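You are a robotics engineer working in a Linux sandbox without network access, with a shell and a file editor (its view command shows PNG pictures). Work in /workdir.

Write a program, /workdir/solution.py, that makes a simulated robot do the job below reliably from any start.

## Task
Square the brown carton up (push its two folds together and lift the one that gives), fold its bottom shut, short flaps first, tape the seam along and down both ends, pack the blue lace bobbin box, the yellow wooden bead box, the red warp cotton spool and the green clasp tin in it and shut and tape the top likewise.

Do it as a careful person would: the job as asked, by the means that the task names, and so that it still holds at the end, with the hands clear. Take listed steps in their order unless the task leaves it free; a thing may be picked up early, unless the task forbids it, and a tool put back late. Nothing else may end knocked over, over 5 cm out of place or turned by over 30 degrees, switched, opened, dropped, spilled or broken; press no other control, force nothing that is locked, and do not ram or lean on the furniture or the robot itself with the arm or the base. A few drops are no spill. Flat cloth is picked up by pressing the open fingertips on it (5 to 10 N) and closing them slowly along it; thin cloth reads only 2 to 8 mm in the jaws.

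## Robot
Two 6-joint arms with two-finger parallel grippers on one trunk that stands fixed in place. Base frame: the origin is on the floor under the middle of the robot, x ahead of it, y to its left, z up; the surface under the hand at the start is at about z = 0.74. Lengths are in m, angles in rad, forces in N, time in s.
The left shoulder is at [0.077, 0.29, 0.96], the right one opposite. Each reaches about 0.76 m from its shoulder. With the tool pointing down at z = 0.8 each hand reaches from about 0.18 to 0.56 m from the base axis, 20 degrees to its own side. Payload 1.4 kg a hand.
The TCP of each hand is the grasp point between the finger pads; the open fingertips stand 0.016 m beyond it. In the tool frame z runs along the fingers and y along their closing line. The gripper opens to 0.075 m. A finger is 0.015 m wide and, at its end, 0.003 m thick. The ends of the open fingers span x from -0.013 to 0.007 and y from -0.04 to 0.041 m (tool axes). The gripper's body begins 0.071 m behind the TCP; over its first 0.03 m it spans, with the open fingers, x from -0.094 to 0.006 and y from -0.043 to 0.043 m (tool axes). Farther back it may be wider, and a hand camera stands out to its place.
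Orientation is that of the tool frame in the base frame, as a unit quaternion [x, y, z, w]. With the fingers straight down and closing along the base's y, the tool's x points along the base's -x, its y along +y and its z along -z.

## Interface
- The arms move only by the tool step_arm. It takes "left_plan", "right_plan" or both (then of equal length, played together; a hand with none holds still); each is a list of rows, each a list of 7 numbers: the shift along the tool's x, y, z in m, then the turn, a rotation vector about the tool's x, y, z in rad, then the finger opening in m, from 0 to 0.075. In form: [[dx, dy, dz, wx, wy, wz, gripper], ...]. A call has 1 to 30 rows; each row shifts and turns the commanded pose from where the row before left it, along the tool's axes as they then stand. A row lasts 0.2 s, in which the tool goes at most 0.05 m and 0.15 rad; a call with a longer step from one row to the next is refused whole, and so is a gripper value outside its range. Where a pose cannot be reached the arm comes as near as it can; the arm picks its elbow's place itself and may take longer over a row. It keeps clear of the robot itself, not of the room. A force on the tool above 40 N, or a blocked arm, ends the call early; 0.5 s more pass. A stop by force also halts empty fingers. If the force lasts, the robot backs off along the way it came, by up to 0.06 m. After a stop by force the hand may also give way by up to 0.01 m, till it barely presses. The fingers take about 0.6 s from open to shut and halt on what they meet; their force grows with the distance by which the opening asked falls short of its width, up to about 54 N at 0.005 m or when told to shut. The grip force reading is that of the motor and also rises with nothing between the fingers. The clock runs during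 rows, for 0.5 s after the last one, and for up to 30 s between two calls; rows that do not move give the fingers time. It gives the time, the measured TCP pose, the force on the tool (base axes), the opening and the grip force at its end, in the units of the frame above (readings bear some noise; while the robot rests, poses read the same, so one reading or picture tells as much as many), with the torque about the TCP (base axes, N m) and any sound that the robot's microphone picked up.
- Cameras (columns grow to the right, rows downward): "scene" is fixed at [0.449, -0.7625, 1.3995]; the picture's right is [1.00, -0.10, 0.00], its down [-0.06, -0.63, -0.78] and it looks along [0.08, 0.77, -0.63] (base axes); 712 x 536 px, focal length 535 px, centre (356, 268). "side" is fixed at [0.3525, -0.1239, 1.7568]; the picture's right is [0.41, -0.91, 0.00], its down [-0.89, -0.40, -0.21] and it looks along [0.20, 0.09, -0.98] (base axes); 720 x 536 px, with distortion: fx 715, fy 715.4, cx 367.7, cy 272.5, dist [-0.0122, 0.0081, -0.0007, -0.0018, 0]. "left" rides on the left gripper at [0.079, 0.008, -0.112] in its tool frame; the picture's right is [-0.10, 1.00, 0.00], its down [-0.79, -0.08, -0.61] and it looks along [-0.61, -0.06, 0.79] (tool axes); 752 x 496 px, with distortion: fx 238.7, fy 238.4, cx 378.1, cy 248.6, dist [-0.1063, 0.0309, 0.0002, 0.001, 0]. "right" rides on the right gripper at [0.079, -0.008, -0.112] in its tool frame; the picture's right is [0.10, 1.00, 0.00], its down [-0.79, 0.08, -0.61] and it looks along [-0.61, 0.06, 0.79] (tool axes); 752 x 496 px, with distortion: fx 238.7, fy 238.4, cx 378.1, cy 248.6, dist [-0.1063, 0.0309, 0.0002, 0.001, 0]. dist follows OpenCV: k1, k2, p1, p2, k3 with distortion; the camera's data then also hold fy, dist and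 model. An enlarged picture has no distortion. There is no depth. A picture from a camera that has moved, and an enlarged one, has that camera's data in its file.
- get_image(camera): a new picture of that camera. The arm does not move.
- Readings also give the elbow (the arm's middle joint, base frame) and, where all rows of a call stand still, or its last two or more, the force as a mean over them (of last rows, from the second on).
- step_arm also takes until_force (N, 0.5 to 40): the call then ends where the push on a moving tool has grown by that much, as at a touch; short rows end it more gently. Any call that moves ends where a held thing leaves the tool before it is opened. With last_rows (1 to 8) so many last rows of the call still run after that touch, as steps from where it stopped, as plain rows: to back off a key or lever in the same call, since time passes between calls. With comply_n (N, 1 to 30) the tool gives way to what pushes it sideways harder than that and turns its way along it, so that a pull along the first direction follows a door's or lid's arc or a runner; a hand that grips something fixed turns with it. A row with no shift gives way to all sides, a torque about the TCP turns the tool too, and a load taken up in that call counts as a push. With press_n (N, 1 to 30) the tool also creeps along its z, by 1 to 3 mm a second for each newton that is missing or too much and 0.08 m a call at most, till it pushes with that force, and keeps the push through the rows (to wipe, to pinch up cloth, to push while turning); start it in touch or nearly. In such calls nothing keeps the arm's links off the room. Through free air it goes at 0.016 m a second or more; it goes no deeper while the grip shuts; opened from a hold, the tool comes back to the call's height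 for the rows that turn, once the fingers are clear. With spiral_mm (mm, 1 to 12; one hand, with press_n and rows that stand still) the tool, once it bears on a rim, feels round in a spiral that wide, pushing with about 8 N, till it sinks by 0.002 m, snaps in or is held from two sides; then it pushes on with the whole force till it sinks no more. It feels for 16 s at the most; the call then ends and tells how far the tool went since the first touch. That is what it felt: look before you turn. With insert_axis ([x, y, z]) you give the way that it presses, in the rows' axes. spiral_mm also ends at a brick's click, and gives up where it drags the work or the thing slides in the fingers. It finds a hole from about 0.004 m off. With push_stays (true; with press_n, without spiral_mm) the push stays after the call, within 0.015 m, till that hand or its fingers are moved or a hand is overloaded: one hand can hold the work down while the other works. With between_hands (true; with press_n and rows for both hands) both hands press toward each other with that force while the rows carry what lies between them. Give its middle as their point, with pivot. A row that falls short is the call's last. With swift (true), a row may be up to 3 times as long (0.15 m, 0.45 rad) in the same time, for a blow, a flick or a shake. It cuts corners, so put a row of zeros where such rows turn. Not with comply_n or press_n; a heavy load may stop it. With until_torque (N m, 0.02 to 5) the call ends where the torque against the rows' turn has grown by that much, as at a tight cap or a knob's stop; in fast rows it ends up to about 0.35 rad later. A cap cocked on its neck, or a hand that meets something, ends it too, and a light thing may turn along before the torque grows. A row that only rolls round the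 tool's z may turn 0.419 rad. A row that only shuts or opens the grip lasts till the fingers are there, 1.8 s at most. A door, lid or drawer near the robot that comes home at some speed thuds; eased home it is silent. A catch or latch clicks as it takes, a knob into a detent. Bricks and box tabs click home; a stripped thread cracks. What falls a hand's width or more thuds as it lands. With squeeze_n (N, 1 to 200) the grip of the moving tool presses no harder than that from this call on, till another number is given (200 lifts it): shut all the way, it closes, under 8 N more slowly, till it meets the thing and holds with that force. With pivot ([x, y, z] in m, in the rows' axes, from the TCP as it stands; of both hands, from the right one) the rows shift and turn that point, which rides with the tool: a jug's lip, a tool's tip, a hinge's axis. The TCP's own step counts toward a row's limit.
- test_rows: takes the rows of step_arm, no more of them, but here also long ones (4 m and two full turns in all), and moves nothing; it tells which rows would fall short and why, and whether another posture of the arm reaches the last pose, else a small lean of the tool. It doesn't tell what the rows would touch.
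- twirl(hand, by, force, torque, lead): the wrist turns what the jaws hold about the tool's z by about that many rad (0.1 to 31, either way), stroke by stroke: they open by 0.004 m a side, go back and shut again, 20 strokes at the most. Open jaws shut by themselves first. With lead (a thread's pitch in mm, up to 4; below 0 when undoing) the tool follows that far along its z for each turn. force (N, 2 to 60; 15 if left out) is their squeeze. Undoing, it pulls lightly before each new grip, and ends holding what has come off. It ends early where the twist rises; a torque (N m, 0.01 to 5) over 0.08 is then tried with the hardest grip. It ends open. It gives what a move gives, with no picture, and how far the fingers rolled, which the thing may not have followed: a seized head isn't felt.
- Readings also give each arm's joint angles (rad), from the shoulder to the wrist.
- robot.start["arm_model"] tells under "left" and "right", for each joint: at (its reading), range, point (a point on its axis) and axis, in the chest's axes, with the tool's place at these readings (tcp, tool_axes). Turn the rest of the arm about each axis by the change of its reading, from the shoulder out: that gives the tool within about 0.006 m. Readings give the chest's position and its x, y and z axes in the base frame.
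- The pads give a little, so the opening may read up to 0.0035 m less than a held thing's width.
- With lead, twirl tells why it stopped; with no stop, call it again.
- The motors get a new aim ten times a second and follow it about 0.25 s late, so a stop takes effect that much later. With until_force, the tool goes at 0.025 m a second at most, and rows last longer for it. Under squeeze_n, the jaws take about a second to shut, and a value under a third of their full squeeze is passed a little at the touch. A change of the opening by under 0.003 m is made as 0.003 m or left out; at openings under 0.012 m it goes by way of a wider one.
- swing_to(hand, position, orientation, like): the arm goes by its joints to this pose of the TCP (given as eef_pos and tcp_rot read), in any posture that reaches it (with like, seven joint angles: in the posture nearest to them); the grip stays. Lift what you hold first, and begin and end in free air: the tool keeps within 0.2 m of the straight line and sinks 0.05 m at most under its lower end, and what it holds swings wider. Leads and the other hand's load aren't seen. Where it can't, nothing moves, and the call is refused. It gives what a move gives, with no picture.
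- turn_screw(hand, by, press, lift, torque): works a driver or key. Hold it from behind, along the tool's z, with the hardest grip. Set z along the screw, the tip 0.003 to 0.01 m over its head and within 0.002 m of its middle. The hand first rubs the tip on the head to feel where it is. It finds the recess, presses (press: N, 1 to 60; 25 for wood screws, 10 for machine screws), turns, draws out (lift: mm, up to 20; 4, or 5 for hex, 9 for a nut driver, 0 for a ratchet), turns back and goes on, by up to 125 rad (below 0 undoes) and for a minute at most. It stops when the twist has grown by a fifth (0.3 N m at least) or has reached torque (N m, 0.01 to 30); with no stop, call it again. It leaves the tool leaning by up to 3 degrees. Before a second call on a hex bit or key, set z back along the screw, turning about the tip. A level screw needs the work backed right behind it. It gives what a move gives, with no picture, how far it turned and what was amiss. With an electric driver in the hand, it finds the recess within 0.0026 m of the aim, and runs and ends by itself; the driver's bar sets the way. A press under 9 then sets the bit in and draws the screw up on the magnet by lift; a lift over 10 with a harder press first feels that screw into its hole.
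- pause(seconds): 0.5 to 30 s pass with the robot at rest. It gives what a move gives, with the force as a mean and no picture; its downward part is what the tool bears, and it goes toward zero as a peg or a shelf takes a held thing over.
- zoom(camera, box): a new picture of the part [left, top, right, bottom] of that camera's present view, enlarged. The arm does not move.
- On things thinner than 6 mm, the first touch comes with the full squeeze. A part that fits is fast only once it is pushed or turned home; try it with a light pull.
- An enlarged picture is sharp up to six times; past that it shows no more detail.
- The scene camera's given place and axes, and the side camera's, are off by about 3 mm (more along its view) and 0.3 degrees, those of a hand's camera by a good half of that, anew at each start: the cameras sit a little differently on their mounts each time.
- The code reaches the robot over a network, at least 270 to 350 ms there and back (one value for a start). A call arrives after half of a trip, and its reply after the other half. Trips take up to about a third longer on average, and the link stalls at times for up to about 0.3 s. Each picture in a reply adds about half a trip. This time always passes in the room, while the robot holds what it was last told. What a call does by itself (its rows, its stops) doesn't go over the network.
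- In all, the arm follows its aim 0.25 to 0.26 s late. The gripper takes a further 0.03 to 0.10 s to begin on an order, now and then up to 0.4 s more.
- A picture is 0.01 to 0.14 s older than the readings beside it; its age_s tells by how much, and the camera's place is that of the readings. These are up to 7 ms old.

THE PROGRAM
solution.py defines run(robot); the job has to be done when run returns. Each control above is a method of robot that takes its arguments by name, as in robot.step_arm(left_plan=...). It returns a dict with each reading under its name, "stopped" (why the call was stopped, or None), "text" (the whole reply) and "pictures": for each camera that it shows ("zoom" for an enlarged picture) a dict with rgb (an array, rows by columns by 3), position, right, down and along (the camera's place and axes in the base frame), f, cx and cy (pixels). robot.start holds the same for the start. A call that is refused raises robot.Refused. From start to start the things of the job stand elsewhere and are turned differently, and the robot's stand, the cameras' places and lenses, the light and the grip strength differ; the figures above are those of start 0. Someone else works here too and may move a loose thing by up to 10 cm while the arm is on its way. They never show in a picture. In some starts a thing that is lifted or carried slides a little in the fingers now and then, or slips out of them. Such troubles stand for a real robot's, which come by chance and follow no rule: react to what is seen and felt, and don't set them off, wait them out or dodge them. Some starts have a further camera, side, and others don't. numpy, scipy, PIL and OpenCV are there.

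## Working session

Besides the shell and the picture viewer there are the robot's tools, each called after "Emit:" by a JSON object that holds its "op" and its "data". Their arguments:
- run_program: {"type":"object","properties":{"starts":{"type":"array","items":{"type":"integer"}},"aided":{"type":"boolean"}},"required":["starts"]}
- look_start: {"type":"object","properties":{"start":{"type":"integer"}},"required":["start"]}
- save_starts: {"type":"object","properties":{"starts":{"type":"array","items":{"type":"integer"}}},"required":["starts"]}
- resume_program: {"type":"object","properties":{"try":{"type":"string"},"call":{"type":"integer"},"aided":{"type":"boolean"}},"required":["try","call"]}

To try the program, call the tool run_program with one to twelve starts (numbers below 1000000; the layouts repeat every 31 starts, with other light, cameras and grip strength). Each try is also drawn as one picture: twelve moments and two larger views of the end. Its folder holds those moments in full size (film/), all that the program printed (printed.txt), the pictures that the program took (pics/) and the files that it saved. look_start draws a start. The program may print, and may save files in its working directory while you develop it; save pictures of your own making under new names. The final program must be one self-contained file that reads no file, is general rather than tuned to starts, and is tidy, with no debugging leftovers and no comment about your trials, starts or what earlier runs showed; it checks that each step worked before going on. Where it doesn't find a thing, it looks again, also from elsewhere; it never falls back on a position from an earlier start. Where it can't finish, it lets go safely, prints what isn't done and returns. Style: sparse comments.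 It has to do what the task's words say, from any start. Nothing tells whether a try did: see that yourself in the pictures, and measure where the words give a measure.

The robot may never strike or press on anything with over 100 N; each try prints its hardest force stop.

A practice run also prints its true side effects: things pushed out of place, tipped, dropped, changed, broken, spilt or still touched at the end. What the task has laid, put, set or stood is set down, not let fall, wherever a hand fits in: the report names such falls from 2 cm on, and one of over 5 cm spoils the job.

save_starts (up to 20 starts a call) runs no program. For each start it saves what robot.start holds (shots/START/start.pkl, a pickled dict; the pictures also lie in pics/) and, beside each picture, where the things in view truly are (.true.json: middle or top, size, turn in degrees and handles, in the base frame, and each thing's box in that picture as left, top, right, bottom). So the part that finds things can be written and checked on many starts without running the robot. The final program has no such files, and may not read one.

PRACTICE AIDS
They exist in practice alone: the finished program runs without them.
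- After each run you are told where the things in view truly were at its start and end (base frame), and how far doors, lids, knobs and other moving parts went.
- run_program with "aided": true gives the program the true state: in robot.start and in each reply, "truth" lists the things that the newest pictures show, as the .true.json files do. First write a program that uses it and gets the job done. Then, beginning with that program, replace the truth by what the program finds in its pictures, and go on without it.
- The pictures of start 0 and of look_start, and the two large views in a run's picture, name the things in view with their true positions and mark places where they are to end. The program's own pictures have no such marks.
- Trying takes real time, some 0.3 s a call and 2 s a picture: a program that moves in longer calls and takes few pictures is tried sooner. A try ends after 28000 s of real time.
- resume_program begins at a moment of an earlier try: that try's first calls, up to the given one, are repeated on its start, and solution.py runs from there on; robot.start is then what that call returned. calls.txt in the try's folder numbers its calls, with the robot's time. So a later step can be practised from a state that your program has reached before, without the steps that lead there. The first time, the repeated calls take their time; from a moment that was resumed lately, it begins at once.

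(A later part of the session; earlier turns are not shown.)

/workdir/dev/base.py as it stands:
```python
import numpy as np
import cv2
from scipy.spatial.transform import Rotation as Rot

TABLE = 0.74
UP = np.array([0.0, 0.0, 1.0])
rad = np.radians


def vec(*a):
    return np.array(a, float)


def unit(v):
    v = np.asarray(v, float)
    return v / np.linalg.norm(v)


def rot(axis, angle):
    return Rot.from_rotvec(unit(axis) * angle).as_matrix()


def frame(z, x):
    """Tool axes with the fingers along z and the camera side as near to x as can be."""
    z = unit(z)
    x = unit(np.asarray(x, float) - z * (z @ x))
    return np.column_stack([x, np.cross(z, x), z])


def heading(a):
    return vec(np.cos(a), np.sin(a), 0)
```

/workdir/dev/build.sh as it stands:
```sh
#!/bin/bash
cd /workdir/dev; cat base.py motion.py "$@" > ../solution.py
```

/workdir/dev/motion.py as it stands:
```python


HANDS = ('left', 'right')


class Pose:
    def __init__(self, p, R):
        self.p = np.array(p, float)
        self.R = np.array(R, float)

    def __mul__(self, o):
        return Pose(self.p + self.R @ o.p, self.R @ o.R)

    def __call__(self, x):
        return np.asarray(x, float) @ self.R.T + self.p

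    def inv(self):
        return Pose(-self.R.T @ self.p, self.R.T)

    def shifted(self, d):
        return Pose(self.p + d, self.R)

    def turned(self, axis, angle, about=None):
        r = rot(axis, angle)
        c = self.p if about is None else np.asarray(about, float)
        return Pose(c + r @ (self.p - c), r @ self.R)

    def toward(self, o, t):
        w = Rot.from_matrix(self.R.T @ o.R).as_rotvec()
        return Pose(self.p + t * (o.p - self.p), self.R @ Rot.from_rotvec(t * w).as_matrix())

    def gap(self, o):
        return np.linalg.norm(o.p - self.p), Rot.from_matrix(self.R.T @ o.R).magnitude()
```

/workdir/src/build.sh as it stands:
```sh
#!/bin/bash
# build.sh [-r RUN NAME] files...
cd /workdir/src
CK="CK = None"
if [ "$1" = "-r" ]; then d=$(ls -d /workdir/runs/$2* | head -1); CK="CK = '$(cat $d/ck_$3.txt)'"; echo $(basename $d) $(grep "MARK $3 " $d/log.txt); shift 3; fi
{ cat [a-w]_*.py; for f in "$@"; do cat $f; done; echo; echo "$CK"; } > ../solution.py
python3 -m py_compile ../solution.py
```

```bash
cd /workdir; ls; ls src src/old; cat build.sh; wc -l src/*.py
```

```text
__pycache__
dev
last.sh
logs.sh
pics
runs
shots
solution.py
src
st.py
start0
src:
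a_base.py
b_arm.py
build.sh
c_geo.py
d_eye.py
dev.py
e_find.py
f_carton.py
fake.py
g_square.py
h_fold.py
lib.py
old
x_t.py
x_t2.py

src/old:
x_box.py
x_clamp.py
x_gun1.py
x_gun2.py
x_long.py
x_pinch.py
x_short.py
x_sq.py
x_sq2.py
x_t.py
  100 src/a_base.py
  196 src/b_arm.py
  100 src/c_geo.py
  281 src/d_eye.py
  156 src/dev.py
  178 src/e_find.py
   62 src/f_carton.py
   37 src/fake.py
  115 src/g_square.py
   57 src/h_fold.py
   63 src/lib.py
    9 src/x_t.py
   38 src/x_t2.py
 1392 totalcat: build.sh: No such file or directory
```

```bash
cd /workdir/src; cat a_base.py b_arm.py c_geo.py
```

```text
import numpy as np
import cv2
from scipy import ndimage
from scipy.linalg import block_diag
from scipy.spatial import ConvexHull
from scipy.spatial.transform import Rotation as Rot

TABLE = 0.74
UP = np.array([0.0, 0.0, 1.0])
HANDS = ('left', 'right')
OPEN = 0.075
TIP = 0.016
rad = np.radians


class Trouble(Exception):
    pass


def vec(*a):
    return np.array(a, float)


def unit(v):
    v = np.asarray(v, float)
    return v / np.linalg.norm(v)


def rot(axis, angle):
    return Rot.from_rotvec(unit(axis) * angle).as_matrix()


def frame(z, x):
    """Tool axes with the fingers along z and the camera side as near to x as can be."""
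    z = unit(z)
    x = unit(np.asarray(x, float) - z * (z @ x))
    return np.column_stack([x, np.cross(z, x), z])


def heading(a):
    return vec(np.cos(a), np.sin(a), 0)


def bearing(v):
    return np.arctan2(v[1], v[0])


def wrap(a, period=2 * np.pi):
    return (a + period / 2) % period - period / 2


def mix(a, b, angle):
    return np.cos(angle) * a + np.sin(angle) * b


class Pose:
    def __init__(self, p, R):
        self.p = np.array(p, float)
        self.R = np.array(R, float)

    def __mul__(self, o):
        return Pose(self.p + self.R @ o.p, self.R @ o.R)

    def __call__(self, x):
        return np.asarray(x, float) @ self.R.T + self.p

    def inv(self):
        return Pose(-self.R.T @ self.p, self.R.T)

    def shifted(self, d):
        return Pose(self.p + d, self.R)

    def back(self, d):
        return Pose(self.p - d * self.R[:, 2], self.R)

    def turned(self, axis, angle, about=None):
        r = rot(axis, angle)
        c = self.p if about is None else np.asarray(about, float)
        return Pose(c + r @ (self.p - c), r @ self.R)

    def toward(self, o, t):
        w = Rot.from_matrix(self.R.T @ o.R).as_rotvec()
        return Pose(self.p + t * (o.p - self.p), self.R @ Rot.from_rotvec(t * w).as_matrix())

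    def gap(self, o):
        return np.linalg.norm(o.p - self.p), Rot.from_matrix(self.R.T @ o.R).magnitude()

    @property
    def yaw(self):
        return bearing(self.R[:, 0])


def flat_pose(p, yaw):
    return Pose(p, rot(UP, yaw))


def tip_pose(tip, z, x):
    return Pose(tip, frame(z, x)).back(TIP)


# ---------------------------------------------------------------- arms

SIDE = {'left': -1, 'right': 1}
UPPER, FORE, CRANK = 0.264, np.hypot(0.245, 0.06), np.arctan2(0.06, 0.245)
LINK, REACH, OFFSET = 0.074, 0.1663, 0.044
LOW = vec(-2.583, -1.536, 0.035, -1.536, 0.035, -2.059)
HIGH = vec(3.019, 2.059, 3.054, 1.536, 3.107, 2.059)
STIFFNESS = vec(320, 320, 320, 18, 12, 10)
LEVEL = np.array([[0, 0, 1], [0, 1, 0], [-1, 0, 0.0]])


def shoulder(hand):
    return vec(0.06, -0.3 * SIDE[hand], 0.96)


def rot_y(a):
    c, s = np.cos(a), np.sin(a)
    return np.array([[c, 0, s], [0, 1, 0], [-s, 0, c]])


def rot_z(a):
    c, s = np.cos(a), np.sin(a)
    return np.array([[c, -s, 0], [s, c, 0], [0, 0, 1]])


def joints(hand, pose):
    """Joint angles for a tool pose, and how far they are from the nearest limit."""
    s = SIDE[hand]
    w = pose((-OFFSET, 0, -REACH)) - shoulder(hand)
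    azimuth = bearing(w)
    local = rot_z(-azimuth) @ pose.R
    z = local[:, 2]
    yaw = np.arcsin(np.clip(z[1], -1, 1))
    pitch = wrap(np.arctan2(-z[2], z[0]) - 1) + 1
    roll = bearing(((rot_y(pitch) @ rot_z(yaw) @ LEVEL).T @ local)[:, 0])
    a, b = np.hypot(w[0], w[1]) - 0.02 - LINK * np.cos(pitch), w[2] + LINK * np.sin(pitch)
    d = np.hypot(a, b)
    bend = np.arccos(np.clip((d * d - UPPER ** 2 - FORE ** 2) / (2 * UPPER * FORE), -1, 0.98))
    lean = np.arctan2(a, b) - np.arctan2(FORE * np.sin(bend), UPPER + FORE * np.cos(bend))
    q = vec(s * azimuth, lean, bend + CRANK, pitch - lean - bend - CRANK + np.pi / 2, np.pi / 2 - s * yaw, s * roll)
    return q, min((q - LOW).min(), (HIGH - q).min(), 8 * (UPPER + FORE - 0.008 - d))


def chain(hand, q):
    """Elbow, pitch joint, wrist and tool pose for joint angles."""
    s = SIDE[hand]
    pitch = q[1] + q[2] + q[3] - np.pi / 2
    out = heading(s * q[0])
    elbow = shoulder(hand) + 0.02 * out + UPPER * mix(UP, out, q[1])
    knuckle = elbow + FORE * mix(UP, out, q[1] + q[2] - CRANK)
    wrist = knuckle + LINK * mix(out, -UP, pitch)
    R = rot_z(s * q[0]) @ rot_y(pitch) @ rot_z(s * (np.pi / 2 - q[4])) @ LEVEL @ rot_z(s * q[5])
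    return elbow, knuckle, wrist, Pose(wrist + R @ (OFFSET, 0, REACH), R)


def tool(hand, q):
    return chain(hand, q)[3]


def margin(hand, poses):
    return min(joints(hand, p)[1] for p in poses)


def eased(hand, pose, room=rad(8)):
    """The pose, pitched about the fingertips as little as it takes to lie well within reach."""
    across = np.cross(UP, pose.p - shoulder(hand))
    options = [pose.turned(across, rad(a), pose((0, 0, TIP))) for a in sorted(range(-60, 61, 2), key=abs)]
    return max(options, key=lambda p: min(joints(hand, p)[1], room))


def within_reach(hand, pose):
    return pose if joints(hand, pose)[1] > rad(1) else eased(hand, pose, rad(2))


def leaning(hand, pose, force, at=None):
    """The command under which the soft arm, held at pose, pushes with force at a point."""
    q = joints(hand, pose)[0]
    local = pose.inv()(pose((0, 0, TIP)) if at is None else at)
    here = tool(hand, q)(local)
    torque = vec(*[(tool(hand, q + 1e-4 * e)(local) - here) @ force / 1e-4 for e in np.eye(6)])
    return tool(hand, q + torque / STIFFNESS)


def actual(hand, pose, fault):
    """Where a hand truly is, given its reading and its faults: joint zeros, shoulder shift and tool shift."""
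    true = tool(hand, joints(hand, pose)[0] + fault[:6])
    return Pose(true(fault[9:]) + fault[6:9], true.R)


def nominal(hand, pose, fault):
    q = joints(hand, Pose(pose(-fault[9:]) - fault[6:9], pose.R))[0] - fault[:6]
    return tool(hand, np.clip(q, np.maximum(LOW + 0.025, vec(-9, -9, CRANK + 0.2, -9, -9, -9)), HIGH - 0.025))


class Arms:
    """Moves the hands by true poses."""

    def __init__(self, robot):
        self.robot = robot
        self.state = robot.start
        self.fault = {h: np.zeros(12) for h in HANDS}
        self.sent = {h: self.reading(h) for h in HANDS}
        self.cmd = dict(self.sent)
        self.grip = {h: OPEN for h in HANDS}
        self.astray = set()

    def reading(self, hand):
        return Pose(self.state[hand + '_eef_pos'], Rot.from_quat(self.state[hand + '_tcp_rot']).as_matrix())

    def read(self, hand):
        return actual(hand, self.reading(hand), self.fault[hand])

    def force(self, hand):
        return np.array(self.state[hand + '_ft_force'])

    def opening(self, hand):
        return self.state[hand + '_opening']

    def correct(self, hand, fault):
        self.fault[hand] = fault
        self.cmd[hand] = actual(hand, self.sent[hand], fault)

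    def send(self, track, **options):
        plans = {}
        for h, poses in track.items():
            steps = [a.inv() * b for a, b in zip([self.sent[h]] + poses, poses)]
            plans[h + '_plan'] = [[*map(float, s.p), *map(float, Rot.from_matrix(s.R).as_rotvec()), float(self.grip[h])]
                                  for s in steps]
            self.sent[h] = poses[-1]
        self.state = self.robot.step_arm(**plans, **options)
        stopped = self.state['stopped']
        for h in HANDS:
            if stopped or h + ' hand out of reach' in self.state['text']:
                self.sent[h] = self.reading(h)
                self.astray.add(h)
            self.cmd[h] = actual(h, self.sent[h], self.fault[h])
        return stopped

    def follow(self, ways, between, step, turn, grip, rest, **options):
        self.grip.update(grip or {})
        for h in grip or {}:
            ways.setdefault(h, [self.cmd[h]])
        track, last = {h: [self.sent[h]] for h in ways}, dict(self.cmd)
        for k in range(max(map(len, ways.values()))):
            goals = {h: within_reach(h, w[min(k, len(w) - 1)]) for h, w in ways.items()}
            legs = {h: between(h, last[h], goals[h]) for h in ways}
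            n = 1
            while True:
                rows = {h: track[h][-1:] + [nominal(h, leg(i / n), self.fault[h]) for i in range(1, n + 1)] for h, leg in legs.items()}
                worst = max(max(d / step, a / turn) for r in rows.values() for d, a in map(Pose.gap, r, r[1:]))
                if worst <= 1.0001:
                    break
                if n > 150:
                    raise Trouble('no smooth way for an arm')
                n = max(n + 1, int(n * worst))
            last = goals
            for h in ways:
                track[h] += rows[h][1:]
        track = {h: t[1:] + t[-1:] * rest for h, t in track.items()}
        for i in range(0, max(map(len, track.values())), 30):
            stopped = self.send({h: t[i:i + 30] for h, t in track.items()}, **options)
            if stopped:
                return stopped
        return None

    @staticmethod
    def ways(left, right):
        return {h: [w] if isinstance(w, Pose) else list(w) for h, w in zip(HANDS, (left, right)) if w is not None}

    def move(self, left=None, right=None, step=0.025, turn=0.12, grip=None, rest=0, **options):
        """Straight legs through the given poses; both hands keep in step."""
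        return self.follow(self.ways(left, right), lambda h, a, b: lambda t: a.toward(b, t),
                           step, turn, grip, rest, **options)

    def travel(self, left=None, right=None, step=0.048, turn=0.145, grip=None, rest=0, **options):
        """Like move, with each leg even in the joint angles."""
        def between(h, a, b):
            qa, qb = joints(h, a)[0], joints(h, b)[0]
            return lambda t: a if t == 0 else b if t == 1 else tool(h, qa + t * (qb - qa))
        return self.follow(self.ways(left, right), between, step, turn, grip, rest, **options)

    def reset(self, hand):
        """In free air: makes the robot's commanded pose a known one again."""
        pose = self.reading(hand)
        self.state = self.robot.swing_to(hand=hand, position=pose.p.tolist(),
                                         orientation=Rot.from_matrix(pose.R).as_quat().tolist(),
                                         like=list(self.state[hand + '_joint angles']))
        self.sent[hand] = pose
        self.correct(hand, self.fault[hand])
        self.astray.discard(hand)

    def pause(self, seconds):
        self.state = self.robot.pause(seconds=seconds)

    def jaws(self, rest=2, **grip):
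        return self.move(grip=grip, rest=rest)


# ---------------------------------------------------------------- room for the hands

PLATFORM = flat_pose((-0.03, 0, 0.8), 0), (0.2, 0.43, 0.05)


def hand_balls(opening=0.0):
    """The hand as balls (x, y, z, radius) in the tool frame."""
    balls = []
    for s in (-1, 1):
        y = s * opening / 2
        balls += [(x, y + s * r, z, r) for z, r, xs in ((0.013, 0.002, (0.005, -0.011)), (-0.005, 0.004, (0.003, -0.013)),
                                                        (-0.025, 0.006, (0.001, -0.022)), (-0.045, 0.007, (0, -0.02, -0.04)),
                                                        (-0.063, 0.008, (-0.001, -0.035, -0.07))) for x in xs]
        balls += [(x, s * 0.031, -0.085, 0.013) for x in (-0.006, -0.044, -0.082)]
    balls += [(x, 0, -0.085, 0.013) for x in (-0.006, -0.082)]
    balls += [(-0.044, 0, z, 0.033) for z in (-0.115, -0.14)] + [(-0.044, 0, -0.17, 0.045)]
    balls += [(0.079, 0, -0.112, 0.02), (0.05, 0, -0.12, 0.008), (0.025, 0, -0.127, 0.008), (0, 0, -0.133, 0.008)]
    return np.array(balls)


def placed(pose, balls):
    return np.column_stack([pose(balls[:, :3]), balls[:, 3]])


def arm_balls(hand, pose, opening=0.0):
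    elbow, knuckle, wrist, _ = chain(hand, joints(hand, pose)[0])
    links = [(*(knuckle + t * (elbow - knuckle)), 0.042) for t in np.linspace(0, 1, 5)] + [(*(knuckle + wrist) / 2, 0.045)]
    links += [(*(elbow + t * (shoulder(hand) - elbow)), 0.045) for t in (0.2, 0.4, 0.6, 0.8, 1)]
    return np.vstack([placed(pose, hand_balls(opening)), links])


def clear_of_box(balls, pose, half):
    d = np.abs(pose.inv()(balls[:, :3])) - half
    return (np.linalg.norm(np.maximum(d, 0), axis=1) + np.minimum(d.max(axis=1), 0) - balls[:, 3]).min()


def clear_of_balls(a, b):
    return (np.linalg.norm(a[:, None, :3] - b[None, :, :3], axis=2) - a[:, None, 3] - b[None, :, 3]).min()


def clear_of_room(balls, boxes):
    return min([(balls[:, 2] - balls[:, 3]).min() - TABLE] + [clear_of_box(balls, *b) for b in boxes])


def route(hand, start, goal, boxes, other, opening, load=None):
    """Poses to pass on the way, even in the joint angles, that keep clear of the boxes and the other arm."""
    def room(pose):
        balls = arm_balls(hand, pose, opening)
        if load is not None:
            balls = np.vstack([balls, placed(pose, load)])
        return min(clear_of_room(balls, boxes), clear_of_balls(balls, other))

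    ends = [(p.p, room(p)) for p in (start, goal)]

    def worst(way):
        q = [joints(hand, p)[0] for p in [start] + way]
        found = 1.0
        for a, b in zip(q, q[1:]):
            for t in np.linspace(0, 1, 3 + int(np.abs(b - a).max() / 0.12))[1:]:
                pose = tool(hand, a + t * (b - a))
                need = min([0.035] + [c + 0.25 * np.linalg.norm(pose.p - p) - 0.004 for p, c in ends])
                found = min(found, room(pose) - need)
        return found

    def lifted(pose, up, home):
        return eased(hand, pose.shifted(up * UP + home * unit((shoulder(hand) - pose.p) * (1, 1, 0))))

    options = [[goal]]
    for up, home in (0.05, 0), (0.1, 0), (0.15, 0.03), (0.2, 0.06), (0.1, 0.1), (0.25, 0.1):
        top = max(start.p[2], goal.p[2]) + up - 0.05
        a, b = [lifted(p, max(top - p.p[2], up / 2), home) for p in (start, goal)]
        middle = lifted(tool(hand, (joints(hand, start)[0] + joints(hand, goal)[0]) / 2), up, home)
        options += [w for w in ([middle, goal], [a, goal], [b, goal], [a, b, goal], [a, middle, b, goal]) if margin(hand, w[:-1]) > 0]
    best, most = None, -1.0
    for way in options:
        found = worst(way)
        if found > most:
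            best, most = way, found
        if most >= 0:
            break
    return best, most


def go(A, boxes, grip=None, load=None, **goals):
    """Takes the hands through free air to their goals."""
    ways = {}
    for h, goal in goals.items():
        other = HANDS[1 - HANDS.index(h)]
        balls = np.vstack([arm_balls(other, p, A.grip[other]) for p in (A.cmd[other], goals.get(other, A.cmd[other]))])
        ways[h], room = route(h, A.cmd[h], goal, boxes, balls, max(A.grip[h], (grip or {}).get(h, 0)), load)
        mine = arm_balls(h, goal, (grip or {}).get(h, A.grip[h]))
        ends = clear_of_room(mine, boxes), clear_of_balls(mine, arm_balls(other, goals.get(other, A.cmd[other]), A.grip[other]))
        if room < -0.003 or ends[0] < 0.008 or ends[1] < 0.03:
            log('   !!route', h, len(ways[h]), round(room, 3), np.round(ends, 3))
    A.travel(**ways, grip=grip)
    for h in A.astray & set(goals):
        A.reset(h)
        A.move(**{h: goals[h]})
```

```bash
cd /workdir/src; cat d_eye.py e_find.py
```

```text
# ---------------------------------------------------------------- pictures

def camera_pose(pic):
    return Pose(pic['position'], Rot.from_matrix(np.column_stack([pic['right'], pic['down'], pic['along']])).as_matrix())


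def nudge(x):
    return Pose(x[:3], Rot.from_rotvec(x[3:6]).as_matrix())


class View:
    """A picture, with colours scaled to make the table grey, and the balls that hide parts of it."""

    def __init__(self, pic, pose, balls, name='', slack=(0.002, 0.007)):
        self.pose, self.balls, self.name, self.slack = pose, balls, name, np.repeat(slack, 3)
        self.focal = vec(pic['f'], pic.get('fy', pic['f']))
        self.centre = vec(pic['cx'], pic['cy']) - 0.5
        self.dist = pic.get('dist', (0,) * 5)
        self.rgb = np.asarray(pic['rgb'], np.float32)
        spots = np.array([(x, y, TABLE) for x in np.arange(0.33, 0.63, 0.015) for y in np.arange(-0.55, 0.4, 0.015)])
        colours = self.sample(self.rgb, self.project(spots[self.sees(spots)])) + 1
        colours = colours[np.abs(np.log(colours / colours[:, 1:2])).max(axis=1) < 0.3]
        self.grey = np.median(colours, axis=0) if len(colours) > 15 else vec(110, 115, 110)

    def project(self, points, pose=None):
        q = (pose or self.pose).inv()(points)
        xy = q[..., :2] / np.maximum(q[..., 2:], 0.3 * np.linalg.norm(q, axis=-1, keepdims=True))
        k1, k2, p1, p2, k3 = self.dist
        r = (xy ** 2).sum(axis=-1, keepdims=True)
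        xy = xy * (1 + r * (k1 + r * (k2 + r * k3)) + 2 * xy @ vec(p2, p1)[:, None]) + r * vec(p2, p1)
        return xy * self.focal + self.centre

    def sees(self, points):
        uv = self.project(points)
        inside = ((uv > 3) & (uv < vec(*self.rgb.shape[1::-1]) - 4)).all(axis=1)
        rays = points - self.pose.p
        length = np.linalg.norm(rays, axis=1, keepdims=True)
        centres = self.balls[:, :3] - self.pose.p
        along = rays / length @ centres.T
        hidden = (along > 0) & (along < length) & ((centres ** 2).sum(axis=1) - along ** 2 < self.balls[:, 3] ** 2)
        return inside & ~hidden.any(axis=1) & (rays @ self.pose.R[:, 2] > 0.35 * length[:, 0])

    @staticmethod
    def sample(image, uv):
        if not uv.size:
            return np.zeros(uv.shape[:-1] + image.shape[2:])
        grid = uv.reshape(len(uv), -1, 2).astype(np.float32)
        return cv2.remap(image, grid, None, cv2.INTER_LINEAR, borderMode=cv2.BORDER_REPLICATE).reshape(uv.shape[:-1] + image.shape[2:])


def struck(planes, origin, rays):
    """Where rays enter a convex solid, in ray lengths; infinite for a miss."""
    slope = rays @ planes[:, :3].T
    t = -(planes[:, :3] @ origin + planes[:, 3]) / np.where(np.abs(slope) < 1e-12, 1e-12, slope)
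    enter, leave = np.where(slope < 0, t, 0).max(axis=1), np.where(slope < 0, np.inf, t).min(axis=1)
    return np.where(enter < leave, enter, np.inf)


def outline(view, pose, solids, others=(), spacing=4):
    """Points on the outline of convex solids, as weights of their corners, and the outward direction in the picture."""
    eye, corners = pose.p, np.vstack(solids)
    hulls = [ConvexHull(s) for s in solids]
    ends, shares, outs, first = [], [], [], 0
    for solid, hull in zip(solids, hulls):
        front = hull.equations[:, :3] @ eye + hull.equations[:, 3] > 0
        for face, k in zip(*np.nonzero(front[:, None] & ~front[hull.neighbors])):
            pair = np.delete(hull.simplices[face], k)
            a, b = solid[pair] - eye
            n = int(np.linalg.norm(unit(a) - unit(b)) * view.focal[0] / spacing + 0.6)
            out = unit(np.cross(a, b))
            ends += [first + pair] * n
            shares += list((np.arange(n) + 0.5) / max(n, 1))
            outs += [out * np.sign(out @ (eye - solid.mean(axis=0)))] * n
        first += len(solid)
    weights = np.zeros((len(ends), len(corners)))
    if not ends:
        return weights, np.zeros((0, 2))
    ends, shares = np.array(ends), np.array(shares)
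    weights[np.arange(len(ends))[:, None], ends] = np.column_stack([1 - shares, shares])
    points = weights @ corners
    beside = points - eye + np.array(outs) * np.linalg.norm(points - eye, axis=1, keepdims=True) * 1.2 / view.focal[0]
    keep = view.sees(view.pose(pose.inv()(points)))
    for hull in hulls:
        keep &= np.isinf(struck(hull.equations, eye, beside))
    for solid in others:
        keep &= struck(ConvexHull(solid).equations, eye, beside) > 0.97
    uv = view.project(points, pose)
    along = view.project(points + 0.01 * (corners[ends[:, 1]] - corners[ends[:, 0]]), pose) - uv
    normal = along[:, ::-1] * (1, -1) / (np.linalg.norm(along, axis=1, keepdims=True) + 1e-12)
    normal *= np.sign(((view.project(eye + beside, pose) - uv) * normal).sum(axis=1, keepdims=True))
    return weights[keep], normal[keep]


def edge_profiles(view, uv, normal, paint, reach):
    """How much the picture looks like an outer edge of that paint, at half-pixel steps across the outline."""
    steps = np.arange(-reach - 2, reach + 2.1, 0.5)
    spots = uv[:, None] + steps[:, None] * normal[:, None]
    side = normal[:, None, ::-1] * (1, -1)
    colour = sum(view.sample(view.rgb, spots + k * side) for k in (-1.3, 0, 1.3)) / 3 / view.grey
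    hue = paint.level((colour[:, 2:] + colour[:, :-2]) / 2)
    gate = ndimage.maximum_filter1d(hue[:, :-6] - hue[:, 6:], 7, axis=1)
    rise = np.linalg.norm(colour[:, 2:-6] + colour[:, 3:-5] - colour[:, 5:-3] - colour[:, 6:-2], axis=2)
    return np.clip((gate - 0.15) / 0.25, 0, 1) * (rise / (ndimage.maximum_filter1d(rise, 7, axis=1) + 1e-6)) ** 4


class Fit:
    """Fits numbers, and a little slack in each camera's place, to outlines in pictures.

    shapes(x) lists (solids, paint, other solids); place(x, view) is that view's camera pose."""

    def __init__(self, views, shapes, guess, spread, place=lambda x, view: view.pose):
        self.views, self.shapes, self.place, self.size = views, shapes, place, len(guess)
        self.guess = np.concatenate([guess, np.zeros(6 * len(views))])
        self.spread = np.concatenate([spread] + [v.slack for v in views])
        self.all = self.guess.copy()
        self.error = np.array(spread, float)
        self.hits = self.counts = np.zeros((len(views), 1))

    @property
    def x(self):
        return self.all[:self.size]

    @property
    def support(self):
        return self.hits.sum() / (self.counts.sum() + 10)

    def slack(self, k):
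        return self.all[self.size + 6 * k:self.size + 6 * k + 6]

    def camera(self, k, x=None):
        return self.place(self.x if x is None else x, self.views[k]) * nudge(self.slack(k))

    def linearise(self, reach):
        tried = [self.x] + list(self.x + 1e-3 * np.diag(self.spread[:self.size]))
        shapes = [self.shapes(x) for x in tried]
        corners = [np.vstack([s for solids, _, _ in parts for s in solids]) for parts in shapes]
        slopes, edges, owners = [], [], []
        for k, view in enumerate(self.views):
            pose = self.camera(k)
            marks = [outline(view, pose, solids, others) for solids, _, others in shapes[0]]
            weights, normals = block_diag(*[w for w, _ in marks]), np.vstack([n for _, n in marks])
            part = np.repeat(np.arange(len(marks)), [len(n) for _, n in marks])
            points = weights @ corners[0]
            uv = view.project(points, pose)
            shifted = [view.project(weights @ c, self.camera(k, x)) for c, x in zip(corners[1:], tried[1:])]
            shifted += [view.project(points, pose * nudge(1e-3 * d)) for d in np.diag(view.slack)]
            slope = np.zeros((len(uv), len(self.all)))
            slope[:, np.r_[:self.size, self.size + 6 * k:self.size + 6 * k + 6]] = ((np.array(shifted) - uv) * normals).sum(axis=2).T * 1e3
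            slopes.append(slope)
            edges += [edge_profiles(view, uv[part == i], normals[part == i], paint, reach) for i, (_, paint, _) in enumerate(shapes[0])]
            owners.append(part + k * len(marks))
        return np.vstack(slopes), np.vstack(edges), np.concatenate(owners), len(shapes[0])

    def improve(self, reach, search=False):
        slopes, edges, owners, parts = self.linearise(reach)
        count, size = slopes.shape
        steps = np.arange(-reach, reach + 0.1, 0.5)
        known = (self.all - self.guess) / self.spread

        def struck_edges(moves, blur):
            wide = ndimage.maximum_filter1d(edges, 2 * int(2 * blur) + 1, axis=1)
            index = np.rint((moves @ slopes.T + reach) * 2).astype(int)
            return wide[np.arange(count), np.clip(index, 0, len(steps) - 1)] * ((index >= 0) & (index < len(steps)))

        def descend(move, widest):
            for width in np.geomspace(widest, 1.0, 8):
                pull = edges * np.exp(-0.5 * ((steps - (slopes @ move)[:, None]) / width) ** 2)
                mass = pull.sum(axis=1) + 1e-9
                weight = mass / (mass + 1) / (3 + width ** 2)
                normal = slopes.T * weight @ slopes + np.eye(size)
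                move = np.linalg.solve(normal, slopes.T @ (weight * (pull @ steps) / mass) - known)
            return move, normal

        tries = [descend(np.zeros(size), reach / 3)]
        if search and count:
            moves = np.zeros((3000, size))
            moves[:, :self.size] = np.random.default_rng(0).normal(size=(3000, self.size)) - known[:self.size]
            best = np.argsort(-struck_edges(moves, reach / 10).sum(axis=1))[:6]
            tries += [descend(m, reach / 8 + 1) for m in moves[best]]
        moves = np.array([m for m, _ in tries])
        hits = struck_edges(moves, 1)
        k = np.argmax(hits.sum(axis=1) - 1.5 * ((moves + known) ** 2).sum(axis=1))
        self.all = self.all + moves[k] * self.spread
        self.error = (np.sqrt(np.diag(np.linalg.inv(tries[k][1]))) * self.spread)[:self.size]
        self.hits, self.counts = [np.bincount(owners, w, len(self.views) * parts).reshape(-1, parts) for w in (hits[k], None)]
        return self

    def solve(self, reach=30):
        return self.improve(reach, True).improve(max(reach // 3, 6), True).improve(5)


# ---------------------------------------------------------------- shapes

class Paint:
    """A range of hues (degrees) and saturations, against the table's grey."""

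    def __init__(self, hue, width, least, most=9):
        self.hue, self.width, self.least, self.most = rad(hue), rad(width), least, most
        self.tint = 1.15 * np.cos(self.hue - rad([0, 120, 240]))

    def level(self, colours):
        return colours @ self.tint / (colours.mean(axis=-1) + 0.075)

    def covers(self, colours):
        mean = colours.mean(axis=-1, keepdims=True)
        chroma = (colours - mean) / (mean + 0.08)
        hue = np.arctan2(chroma @ (0, 0.866, -0.866), chroma @ (1, -0.5, -0.5))
        depth = np.linalg.norm(chroma, axis=-1)
        return (np.abs(wrap(hue - self.hue)) < self.width) & (depth > self.least) & (depth < self.most)


class Label:
    def level(self, colours):
        return 0.7 * np.log(colours[..., 0] + 0.05)


GREY = Paint(0, 181, -1, 0.16)
BROWN, TAPE, YELLOW = Paint(30, 10, 0.2, 0.52), Paint(28, 8, 0.52), Paint(45, 9, 0.45)
RED, GREEN, BLUE = Paint(2, 13, 0.45), Paint(135, 35, 0.2), Paint(-141, 25, 0.2)
CUBE = np.array([(x, y, z) for x in (-1, 1) for y in (-1, 1) for z in (-1, 1)], float)


def block(centre, half):
    return CUBE * half + centre


def drum(centre, radius, half, bevel=0.0, sides=14):
    rings = [(radius, half - bevel)] + [(radius - bevel, half)] * (bevel > 0)
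    return np.array([heading(2 * np.pi * k / sides) * r * 1.012 + s * z * UP for k in range(sides) for r, z in rings for s in (-1, 1)]) + centre


def flat_carton():
    def sheet(length, a, b):
        return np.array([(x, y, z + t) for x in (-length, length) for y, z in (a, b) for t in (-0.0015, 0.0015)])
    return [sheet(0.12, (-0.028, 0.0015), (0.17, 0.0015)), sheet(0.117, (-0.17, 0.0065), (-0.032, 0.0017)),
            sheet(0.117, (0.032, 0.0095), (0.17, 0.0047)), sheet(0.12, (-0.17, 0.01), (0.028, 0.01))]


ITEMS = {'blue lace bobbin box': (BLUE, (0.115, 0.04, 0.028)), 'yellow wooden bead box': (YELLOW, (0.075, 0.05, 0.036)),
         'red warp cotton spool': (RED, (0.047, 0.047, 0.043)), 'green clasp tin': (GREEN, (0.049, 0.049, 0.035))}
GUN_MIDDLE = flat_pose((0.1415, -0.0505, 0.029), 0)


def item_shape(name):
    length, width, height = ITEMS[name][1]
    if length > width:
        return block((0, 0, height / 2), vec(length, width, height) / 2)
    return drum((0, 0, height / 2), width / 2 - 0.0005, height / 2, 0.004 if 'spool' in name else 0.0)


def gun_parts():
    """Roll and handle; the origin is the roller's middle, x runs from the handle to it."""
    roll = drum((-0.105, 0.058, -0.0005), 0.0525, 0.0262, sides=20)
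    handle = block((-0.23, 0.0334, 0.002), (0.0646, 0.009, 0.015))
    return [([roll], TAPE, [handle]), ([handle], RED, [roll])]


def moved(pose, parts):
    return [([pose(s) for s in solids], paint, [pose(s) for s in others]) for solids, paint, others in parts]


def item_parts(name):
    if 'tin' in name:
        return [([item_shape(name)], GREEN, []), ([drum((0, 0, 0.035), 0.0218, 0.0002)], Label(), [])]
    return [([item_shape(name)], ITEMS[name][0], [])]


def open_carton(skew, upper, lower):
    """The origin is the middle of the upper rim and y runs along the seam. Flaps: +x, -x, +y, -y."""
    solids = [block((0, 0, -0.05), (0.0715, 0.1015, 0.0485))]
    for end, angles in (1, upper), (-1, lower):
        for out, angle in zip(np.array([(1, 0, 0), (-1, 0, 0), (0, 1, 0), (0, -1, 0)]), angles):
            hinge = out * (0.07, 0.1, 0) + (end * (0.05 - 0.003 * abs(out[1])) - 0.05) * UP
            axes = np.array([mix(end * UP, -out, angle), np.cross(UP, out), mix(out, end * UP, angle)])
            solids.append(hinge + block((0.035, 0, 0), (0.035, 0.098 if out[0] else 0.067, 0.0015)) @ axes)
    return [([s @ np.array([[np.cos(skew), np.sin(skew), 0], [0, 1, 0], [0, 0, 1]]) for s in solids], BROWN, [])]


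SHAPES = {'carton': [(flat_carton(), BROWN, [])], 'gun': moved(GUN_MIDDLE, gun_parts()), **{name: item_parts(name) for name in ITEMS}}


# ---------------------------------------------------------------- finding things

CELL = 0.005
GRID = np.stack(np.meshgrid(np.arange(0.1, 0.95, CELL), np.arange(-0.8, 0.6, CELL), indexing='ij'), axis=-1)
FAULT_SPREAD = vec(0.008, 0.015, 0.02, 0.035, 0.025, 0.045, 0.008, 0.008, 0.008, 0.004, 0.004, 0.004)
SURVEY = {'left': rad([(26, 8, 94, 62, 86, -51), (-1, 10, 109, 44, 54, -87), (81, 9, 134, 36, 145, -93),
                       (75, -1, 140, 13, 136, -83), (-8, -23, 147, 44, 40, 87), (37, 27, 86, 54, 90, 40)]),
          'right': rad([(18, 10, 100, 59, 94, -33), (7, 5, 124, 33, 77, -85), (62, -29, 147, 58, 139, -102),
                        (40, -7, 114, 61, 130, 14), (-15, 31, 88, 76, 52, 93), (-30, -2, 151, 8, 39, 96)])}


def on_table(x):
    return flat_pose((x[0], x[1], TABLE), x[2])


def numbers(pose):
    return vec(pose.p[0], pose.p[1], pose.yaw)


class Plan:
    """The table from above, put together from several views."""

    def __init__(self, views, height=0.02):
        points = np.dstack([GRID, np.full(GRID.shape[:2], TABLE + height)])
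        self.colours = [v.sample(v.rgb, v.project(points)) / v.grey for v in views]
        self.weights = [v.sees(points.reshape(-1, 3)).reshape(GRID.shape[:2]) * v.focal[0] ** 2 * max(v.pose.p[2] - TABLE - height, 0)
                        / np.linalg.norm(points - v.pose.p, axis=2) ** 3 for v in views]
        self.known = sum(self.weights) > 0

    def share(self, test):
        return (sum(w * test(c) for c, w in zip(self.colours, self.weights)) / (sum(self.weights) + 1e-9)).astype(np.float32)

    def spots(self, parts, period=np.pi, many=3):
        """The likeliest places of a thing on the grey table, best first."""
        parts = [(np.vstack(solids), self.share(paint.covers)) for solids, paint, _ in parts if isinstance(paint, Paint)]
        span = int(max(np.linalg.norm(corners[:, :2], axis=1).max() for corners, _ in parts) / CELL) + 6
        yaws = np.arange(0, period, rad(6 if span > 25 else 18))
        scores = np.zeros((len(yaws), *GRID.shape[:2]))
        for score, yaw in zip(scores, yaws):
            for corners, share in parts:
                inside = np.zeros((2 * span + 1,) * 2, np.uint8)
                corners = flat_pose((0, 0, 0), yaw)(corners)[:, 1::-1] / CELL + span
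                cv2.fillConvexPoly(inside, cv2.convexHull(np.rint(corners).astype(np.int32)), 1)
                around = cv2.dilate(inside, np.ones((11, 11))) - inside
                score += cv2.filter2D(share, -1, inside / inside.sum() - around / around.sum(), borderType=cv2.BORDER_CONSTANT)
        best = scores.max(axis=0) * np.minimum(ndimage.uniform_filter(self.share(GREY.covers), 2 * span + 9) / 0.35, 1)
        peaks = np.argwhere((best == ndimage.maximum_filter(best, 15)) & (best > 0.04))
        peaks = sorted(map(tuple, peaks), key=lambda p: -best[p])[:many]
        log('   spots', [(GRID[p], round(best[p], 2)) for p in peaks])
        return [on_table((*GRID[p], yaws[scores[:, p[0], p[1]].argmax()])) for p in peaks]


def slots_side(views, pose):
    """The flat carton's pose, turned so that the slots of its upper layer lie on its left half."""
    def darkness(y):
        total = 0
        for v in views:
            line = pose([(x, y, 0.01) for x in (-0.11, -0.09, -0.07, 0.07, 0.09, 0.11)])
            across = line[v.sees(line)][:, None] + np.arange(-0.012, 0.0121, 0.001)[:, None] * pose.R[:, 1]
            light = v.sample(v.rgb, v.project(across))[..., 0]
            total += (1 - light.min(axis=1) / (np.median(light, axis=1) + 1)).sum()
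        return total
    return pose if darkness(0.03) > darkness(-0.03) else pose.turned(UP, np.pi)


def locate(views, parts, guess, spread=(0.015, 0.15), reach=24):
    fit = Fit(views, lambda x: moved(flat_pose((x[0], x[1], guess.p[2]), x[2]), parts), numbers(guess), np.repeat(spread, (2, 1))).solve(reach)
    return flat_pose((*fit.x[:2], guess.p[2]), fit.x[2]), fit


def find(views, name, plan=None):
    """The thing's pose on the table, or None."""
    plan = plan or Plan(views)
    best, most = None, 0.4
    for guess in plan.spots(SHAPES[name], 2 * np.pi if name == 'gun' else np.pi):
        pose, fit = locate(views, SHAPES[name], guess, (0.012, 0.2))
        if name == 'carton':
            pose, fit = locate(views, SHAPES[name], slots_side(views, pose), (0.005, 0.03), 8)
        log('   find', name, numbers(pose), round(fit.support, 2), int(fit.hits.sum()))
        if fit.support > most and fit.hits.sum() > 15:
            best, most = pose, fit.support
        if most > 0.6:
            break
    return best


class Robot(Arms):
    """The arms and the cameras, and where the things are."""

    def __init__(self, robot):
        super().__init__(robot)
        pictures = robot.start['pictures']
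        self.mount = {h: self.reading(h).inv() * camera_pose(pictures[h]) for h in HANDS}
        self.fixed = {c: (camera_pose(p), (0.003, 0.005)) for c, p in pictures.items() if c not in HANDS}
        self.things, self.carton = {}, None
        self.load = {h: np.zeros((0, 4)) for h in HANDS}

    def view(self, camera, pic):
        balls = {h: np.vstack([arm_balls(h, self.read(h), self.opening(h)), placed(self.read(h), self.load[h])]) for h in HANDS}
        if camera in self.fixed:
            pose, slack = self.fixed[camera]
            return View(pic, pose, np.vstack(list(balls.values())) + (0, 0, 0, 0.018), camera, slack)
        pose = self.read(camera) * self.mount[camera]
        own = balls.pop(camera)
        own = own[np.linalg.norm(own[:, :3] - pose.p, axis=1) > own[:, 3] + 0.078] + (0, 0, 0, 0.008)
        view = View(pic, pose, np.vstack([own, balls.popitem()[1] + (0, 0, 0, 0.018)]), camera)
        view.reading = self.reading(camera)
        return view

    def look(self, *cameras):
        return [self.view(c, self.robot.get_image(camera=c)['pictures'][c]) for c in cameras]

    def aim(self, view, fault):
        return actual(view.name, view.reading, fault) * self.mount[view.name]

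    def adopt(self, hand, fault, views):
        self.correct(hand, fault)
        for v in views:
            if v.name == hand:
                pose = self.aim(v, fault)
                v.balls, v.pose = placed(pose * v.pose.inv(), v.balls), pose

    def calibrate(self, views):
        """Finds the things, and from their outlines in all views the faults of the arms."""
        carton = Plan(views, 0.01).spots(SHAPES['carton'])
        if not carton:
            raise Trouble('no flat carton is in sight')
        x, spread = numbers(carton[0]), (0.012, 0.012, 0.06)
        for h in 'right', 'left':
            fit = Fit([v for v in views if v.name == h or v.name in self.fixed], lambda x: moved(on_table(x), SHAPES['carton']),
                      np.r_[x, np.zeros(12)], np.r_[spread, FAULT_SPREAD],
                      lambda x, v: self.aim(v, x[3:]) if v.name == h else v.pose).solve(42)
            log('   arm', h, fit.x, fit.support)
            x, spread = fit.x[:3], (0.004, 0.004, 0.015)
            self.adopt(h, fit.x[3:], views)
        plan = Plan(views)
        found = {name: pose for name in SHAPES if (pose := find(views, name, plan))}
        if 'carton' not in found:
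            raise Trouble('the flat carton is not seen clearly')
        faults = lambda x, h: x[12:24] if h == 'right' else x[:12]
        fit = Fit(views, lambda x: [p for k, name in enumerate(found) for p in moved(on_table(x[24 + 3 * k:]), SHAPES[name])],
                  np.r_[np.zeros(24), np.ravel([numbers(p) for p in found.values()])],
                  np.r_[FAULT_SPREAD, FAULT_SPREAD, (0.02, 0.02, 0.1) * len(found)],
                  lambda x, v: self.aim(v, faults(x, v.name)) if v.name in HANDS else v.pose)
        fit.all[:24] = np.r_[self.fault['left'], self.fault['right']]
        fit.improve(12).improve(6).improve(4)
        log('   all', fit.x[:12], fit.x[12:24], round(fit.support, 2), (fit.hits.sum(axis=1) / (fit.counts.sum(axis=1) + 1)).round(2))
        for h in HANDS:
            self.adopt(h, faults(fit.x, h), views)
        for k, v in enumerate(views):
            if v.name in self.fixed:
                self.fixed[v.name] = fit.camera(k), (0.0015, 0.0015)
        self.things.update({name: on_table(fit.x[24 + 3 * k:]) for k, name in enumerate(found)})
        return fit

    def feel(self, **poses):
        """Lowers the fingertips onto the table, and corrects their length by the height at which they bear."""
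        self.move(**{h: p.shifted(0.008 * UP) for h, p in poses.items()}, step=0.02)
        for depth in np.arange(0.002, 0.025, 0.005):
            self.move(**{h: p.shifted(-depth * UP) for h, p in poses.items()}, rest=1)
            for h in [h for h, p in poses.items() if self.read(h).p[2] - p.p[2] + depth > 0.0055]:
                tips = placed(self.read(h), hand_balls(self.opening(h)))
                longer = ((tips[:, 2] - tips[:, 3]).min() - TABLE) / -poses.pop(h).R[2, 2]
                log('   longer', h, longer)
                self.mount[h] = self.mount[h].shifted((0, 0, -longer))
                self.correct(h, self.fault[h] + longer * np.eye(12)[11])
            if not poses:
                return
        raise Trouble('a fingertip found no table to stand on')

    def survey(self):
        views = [self.view(c, pic) for c, pic in self.robot.start['pictures'].items()]
        for left, right in zip(SURVEY['left'], SURVEY['right']):
            go(self, [PLATFORM, (flat_pose((0.5, 0, TABLE), 0), (0.5, 0.8, 0.06))], left=tool('left', left), right=tool('right', right))
            views += self.look(*HANDS)
        return views
```

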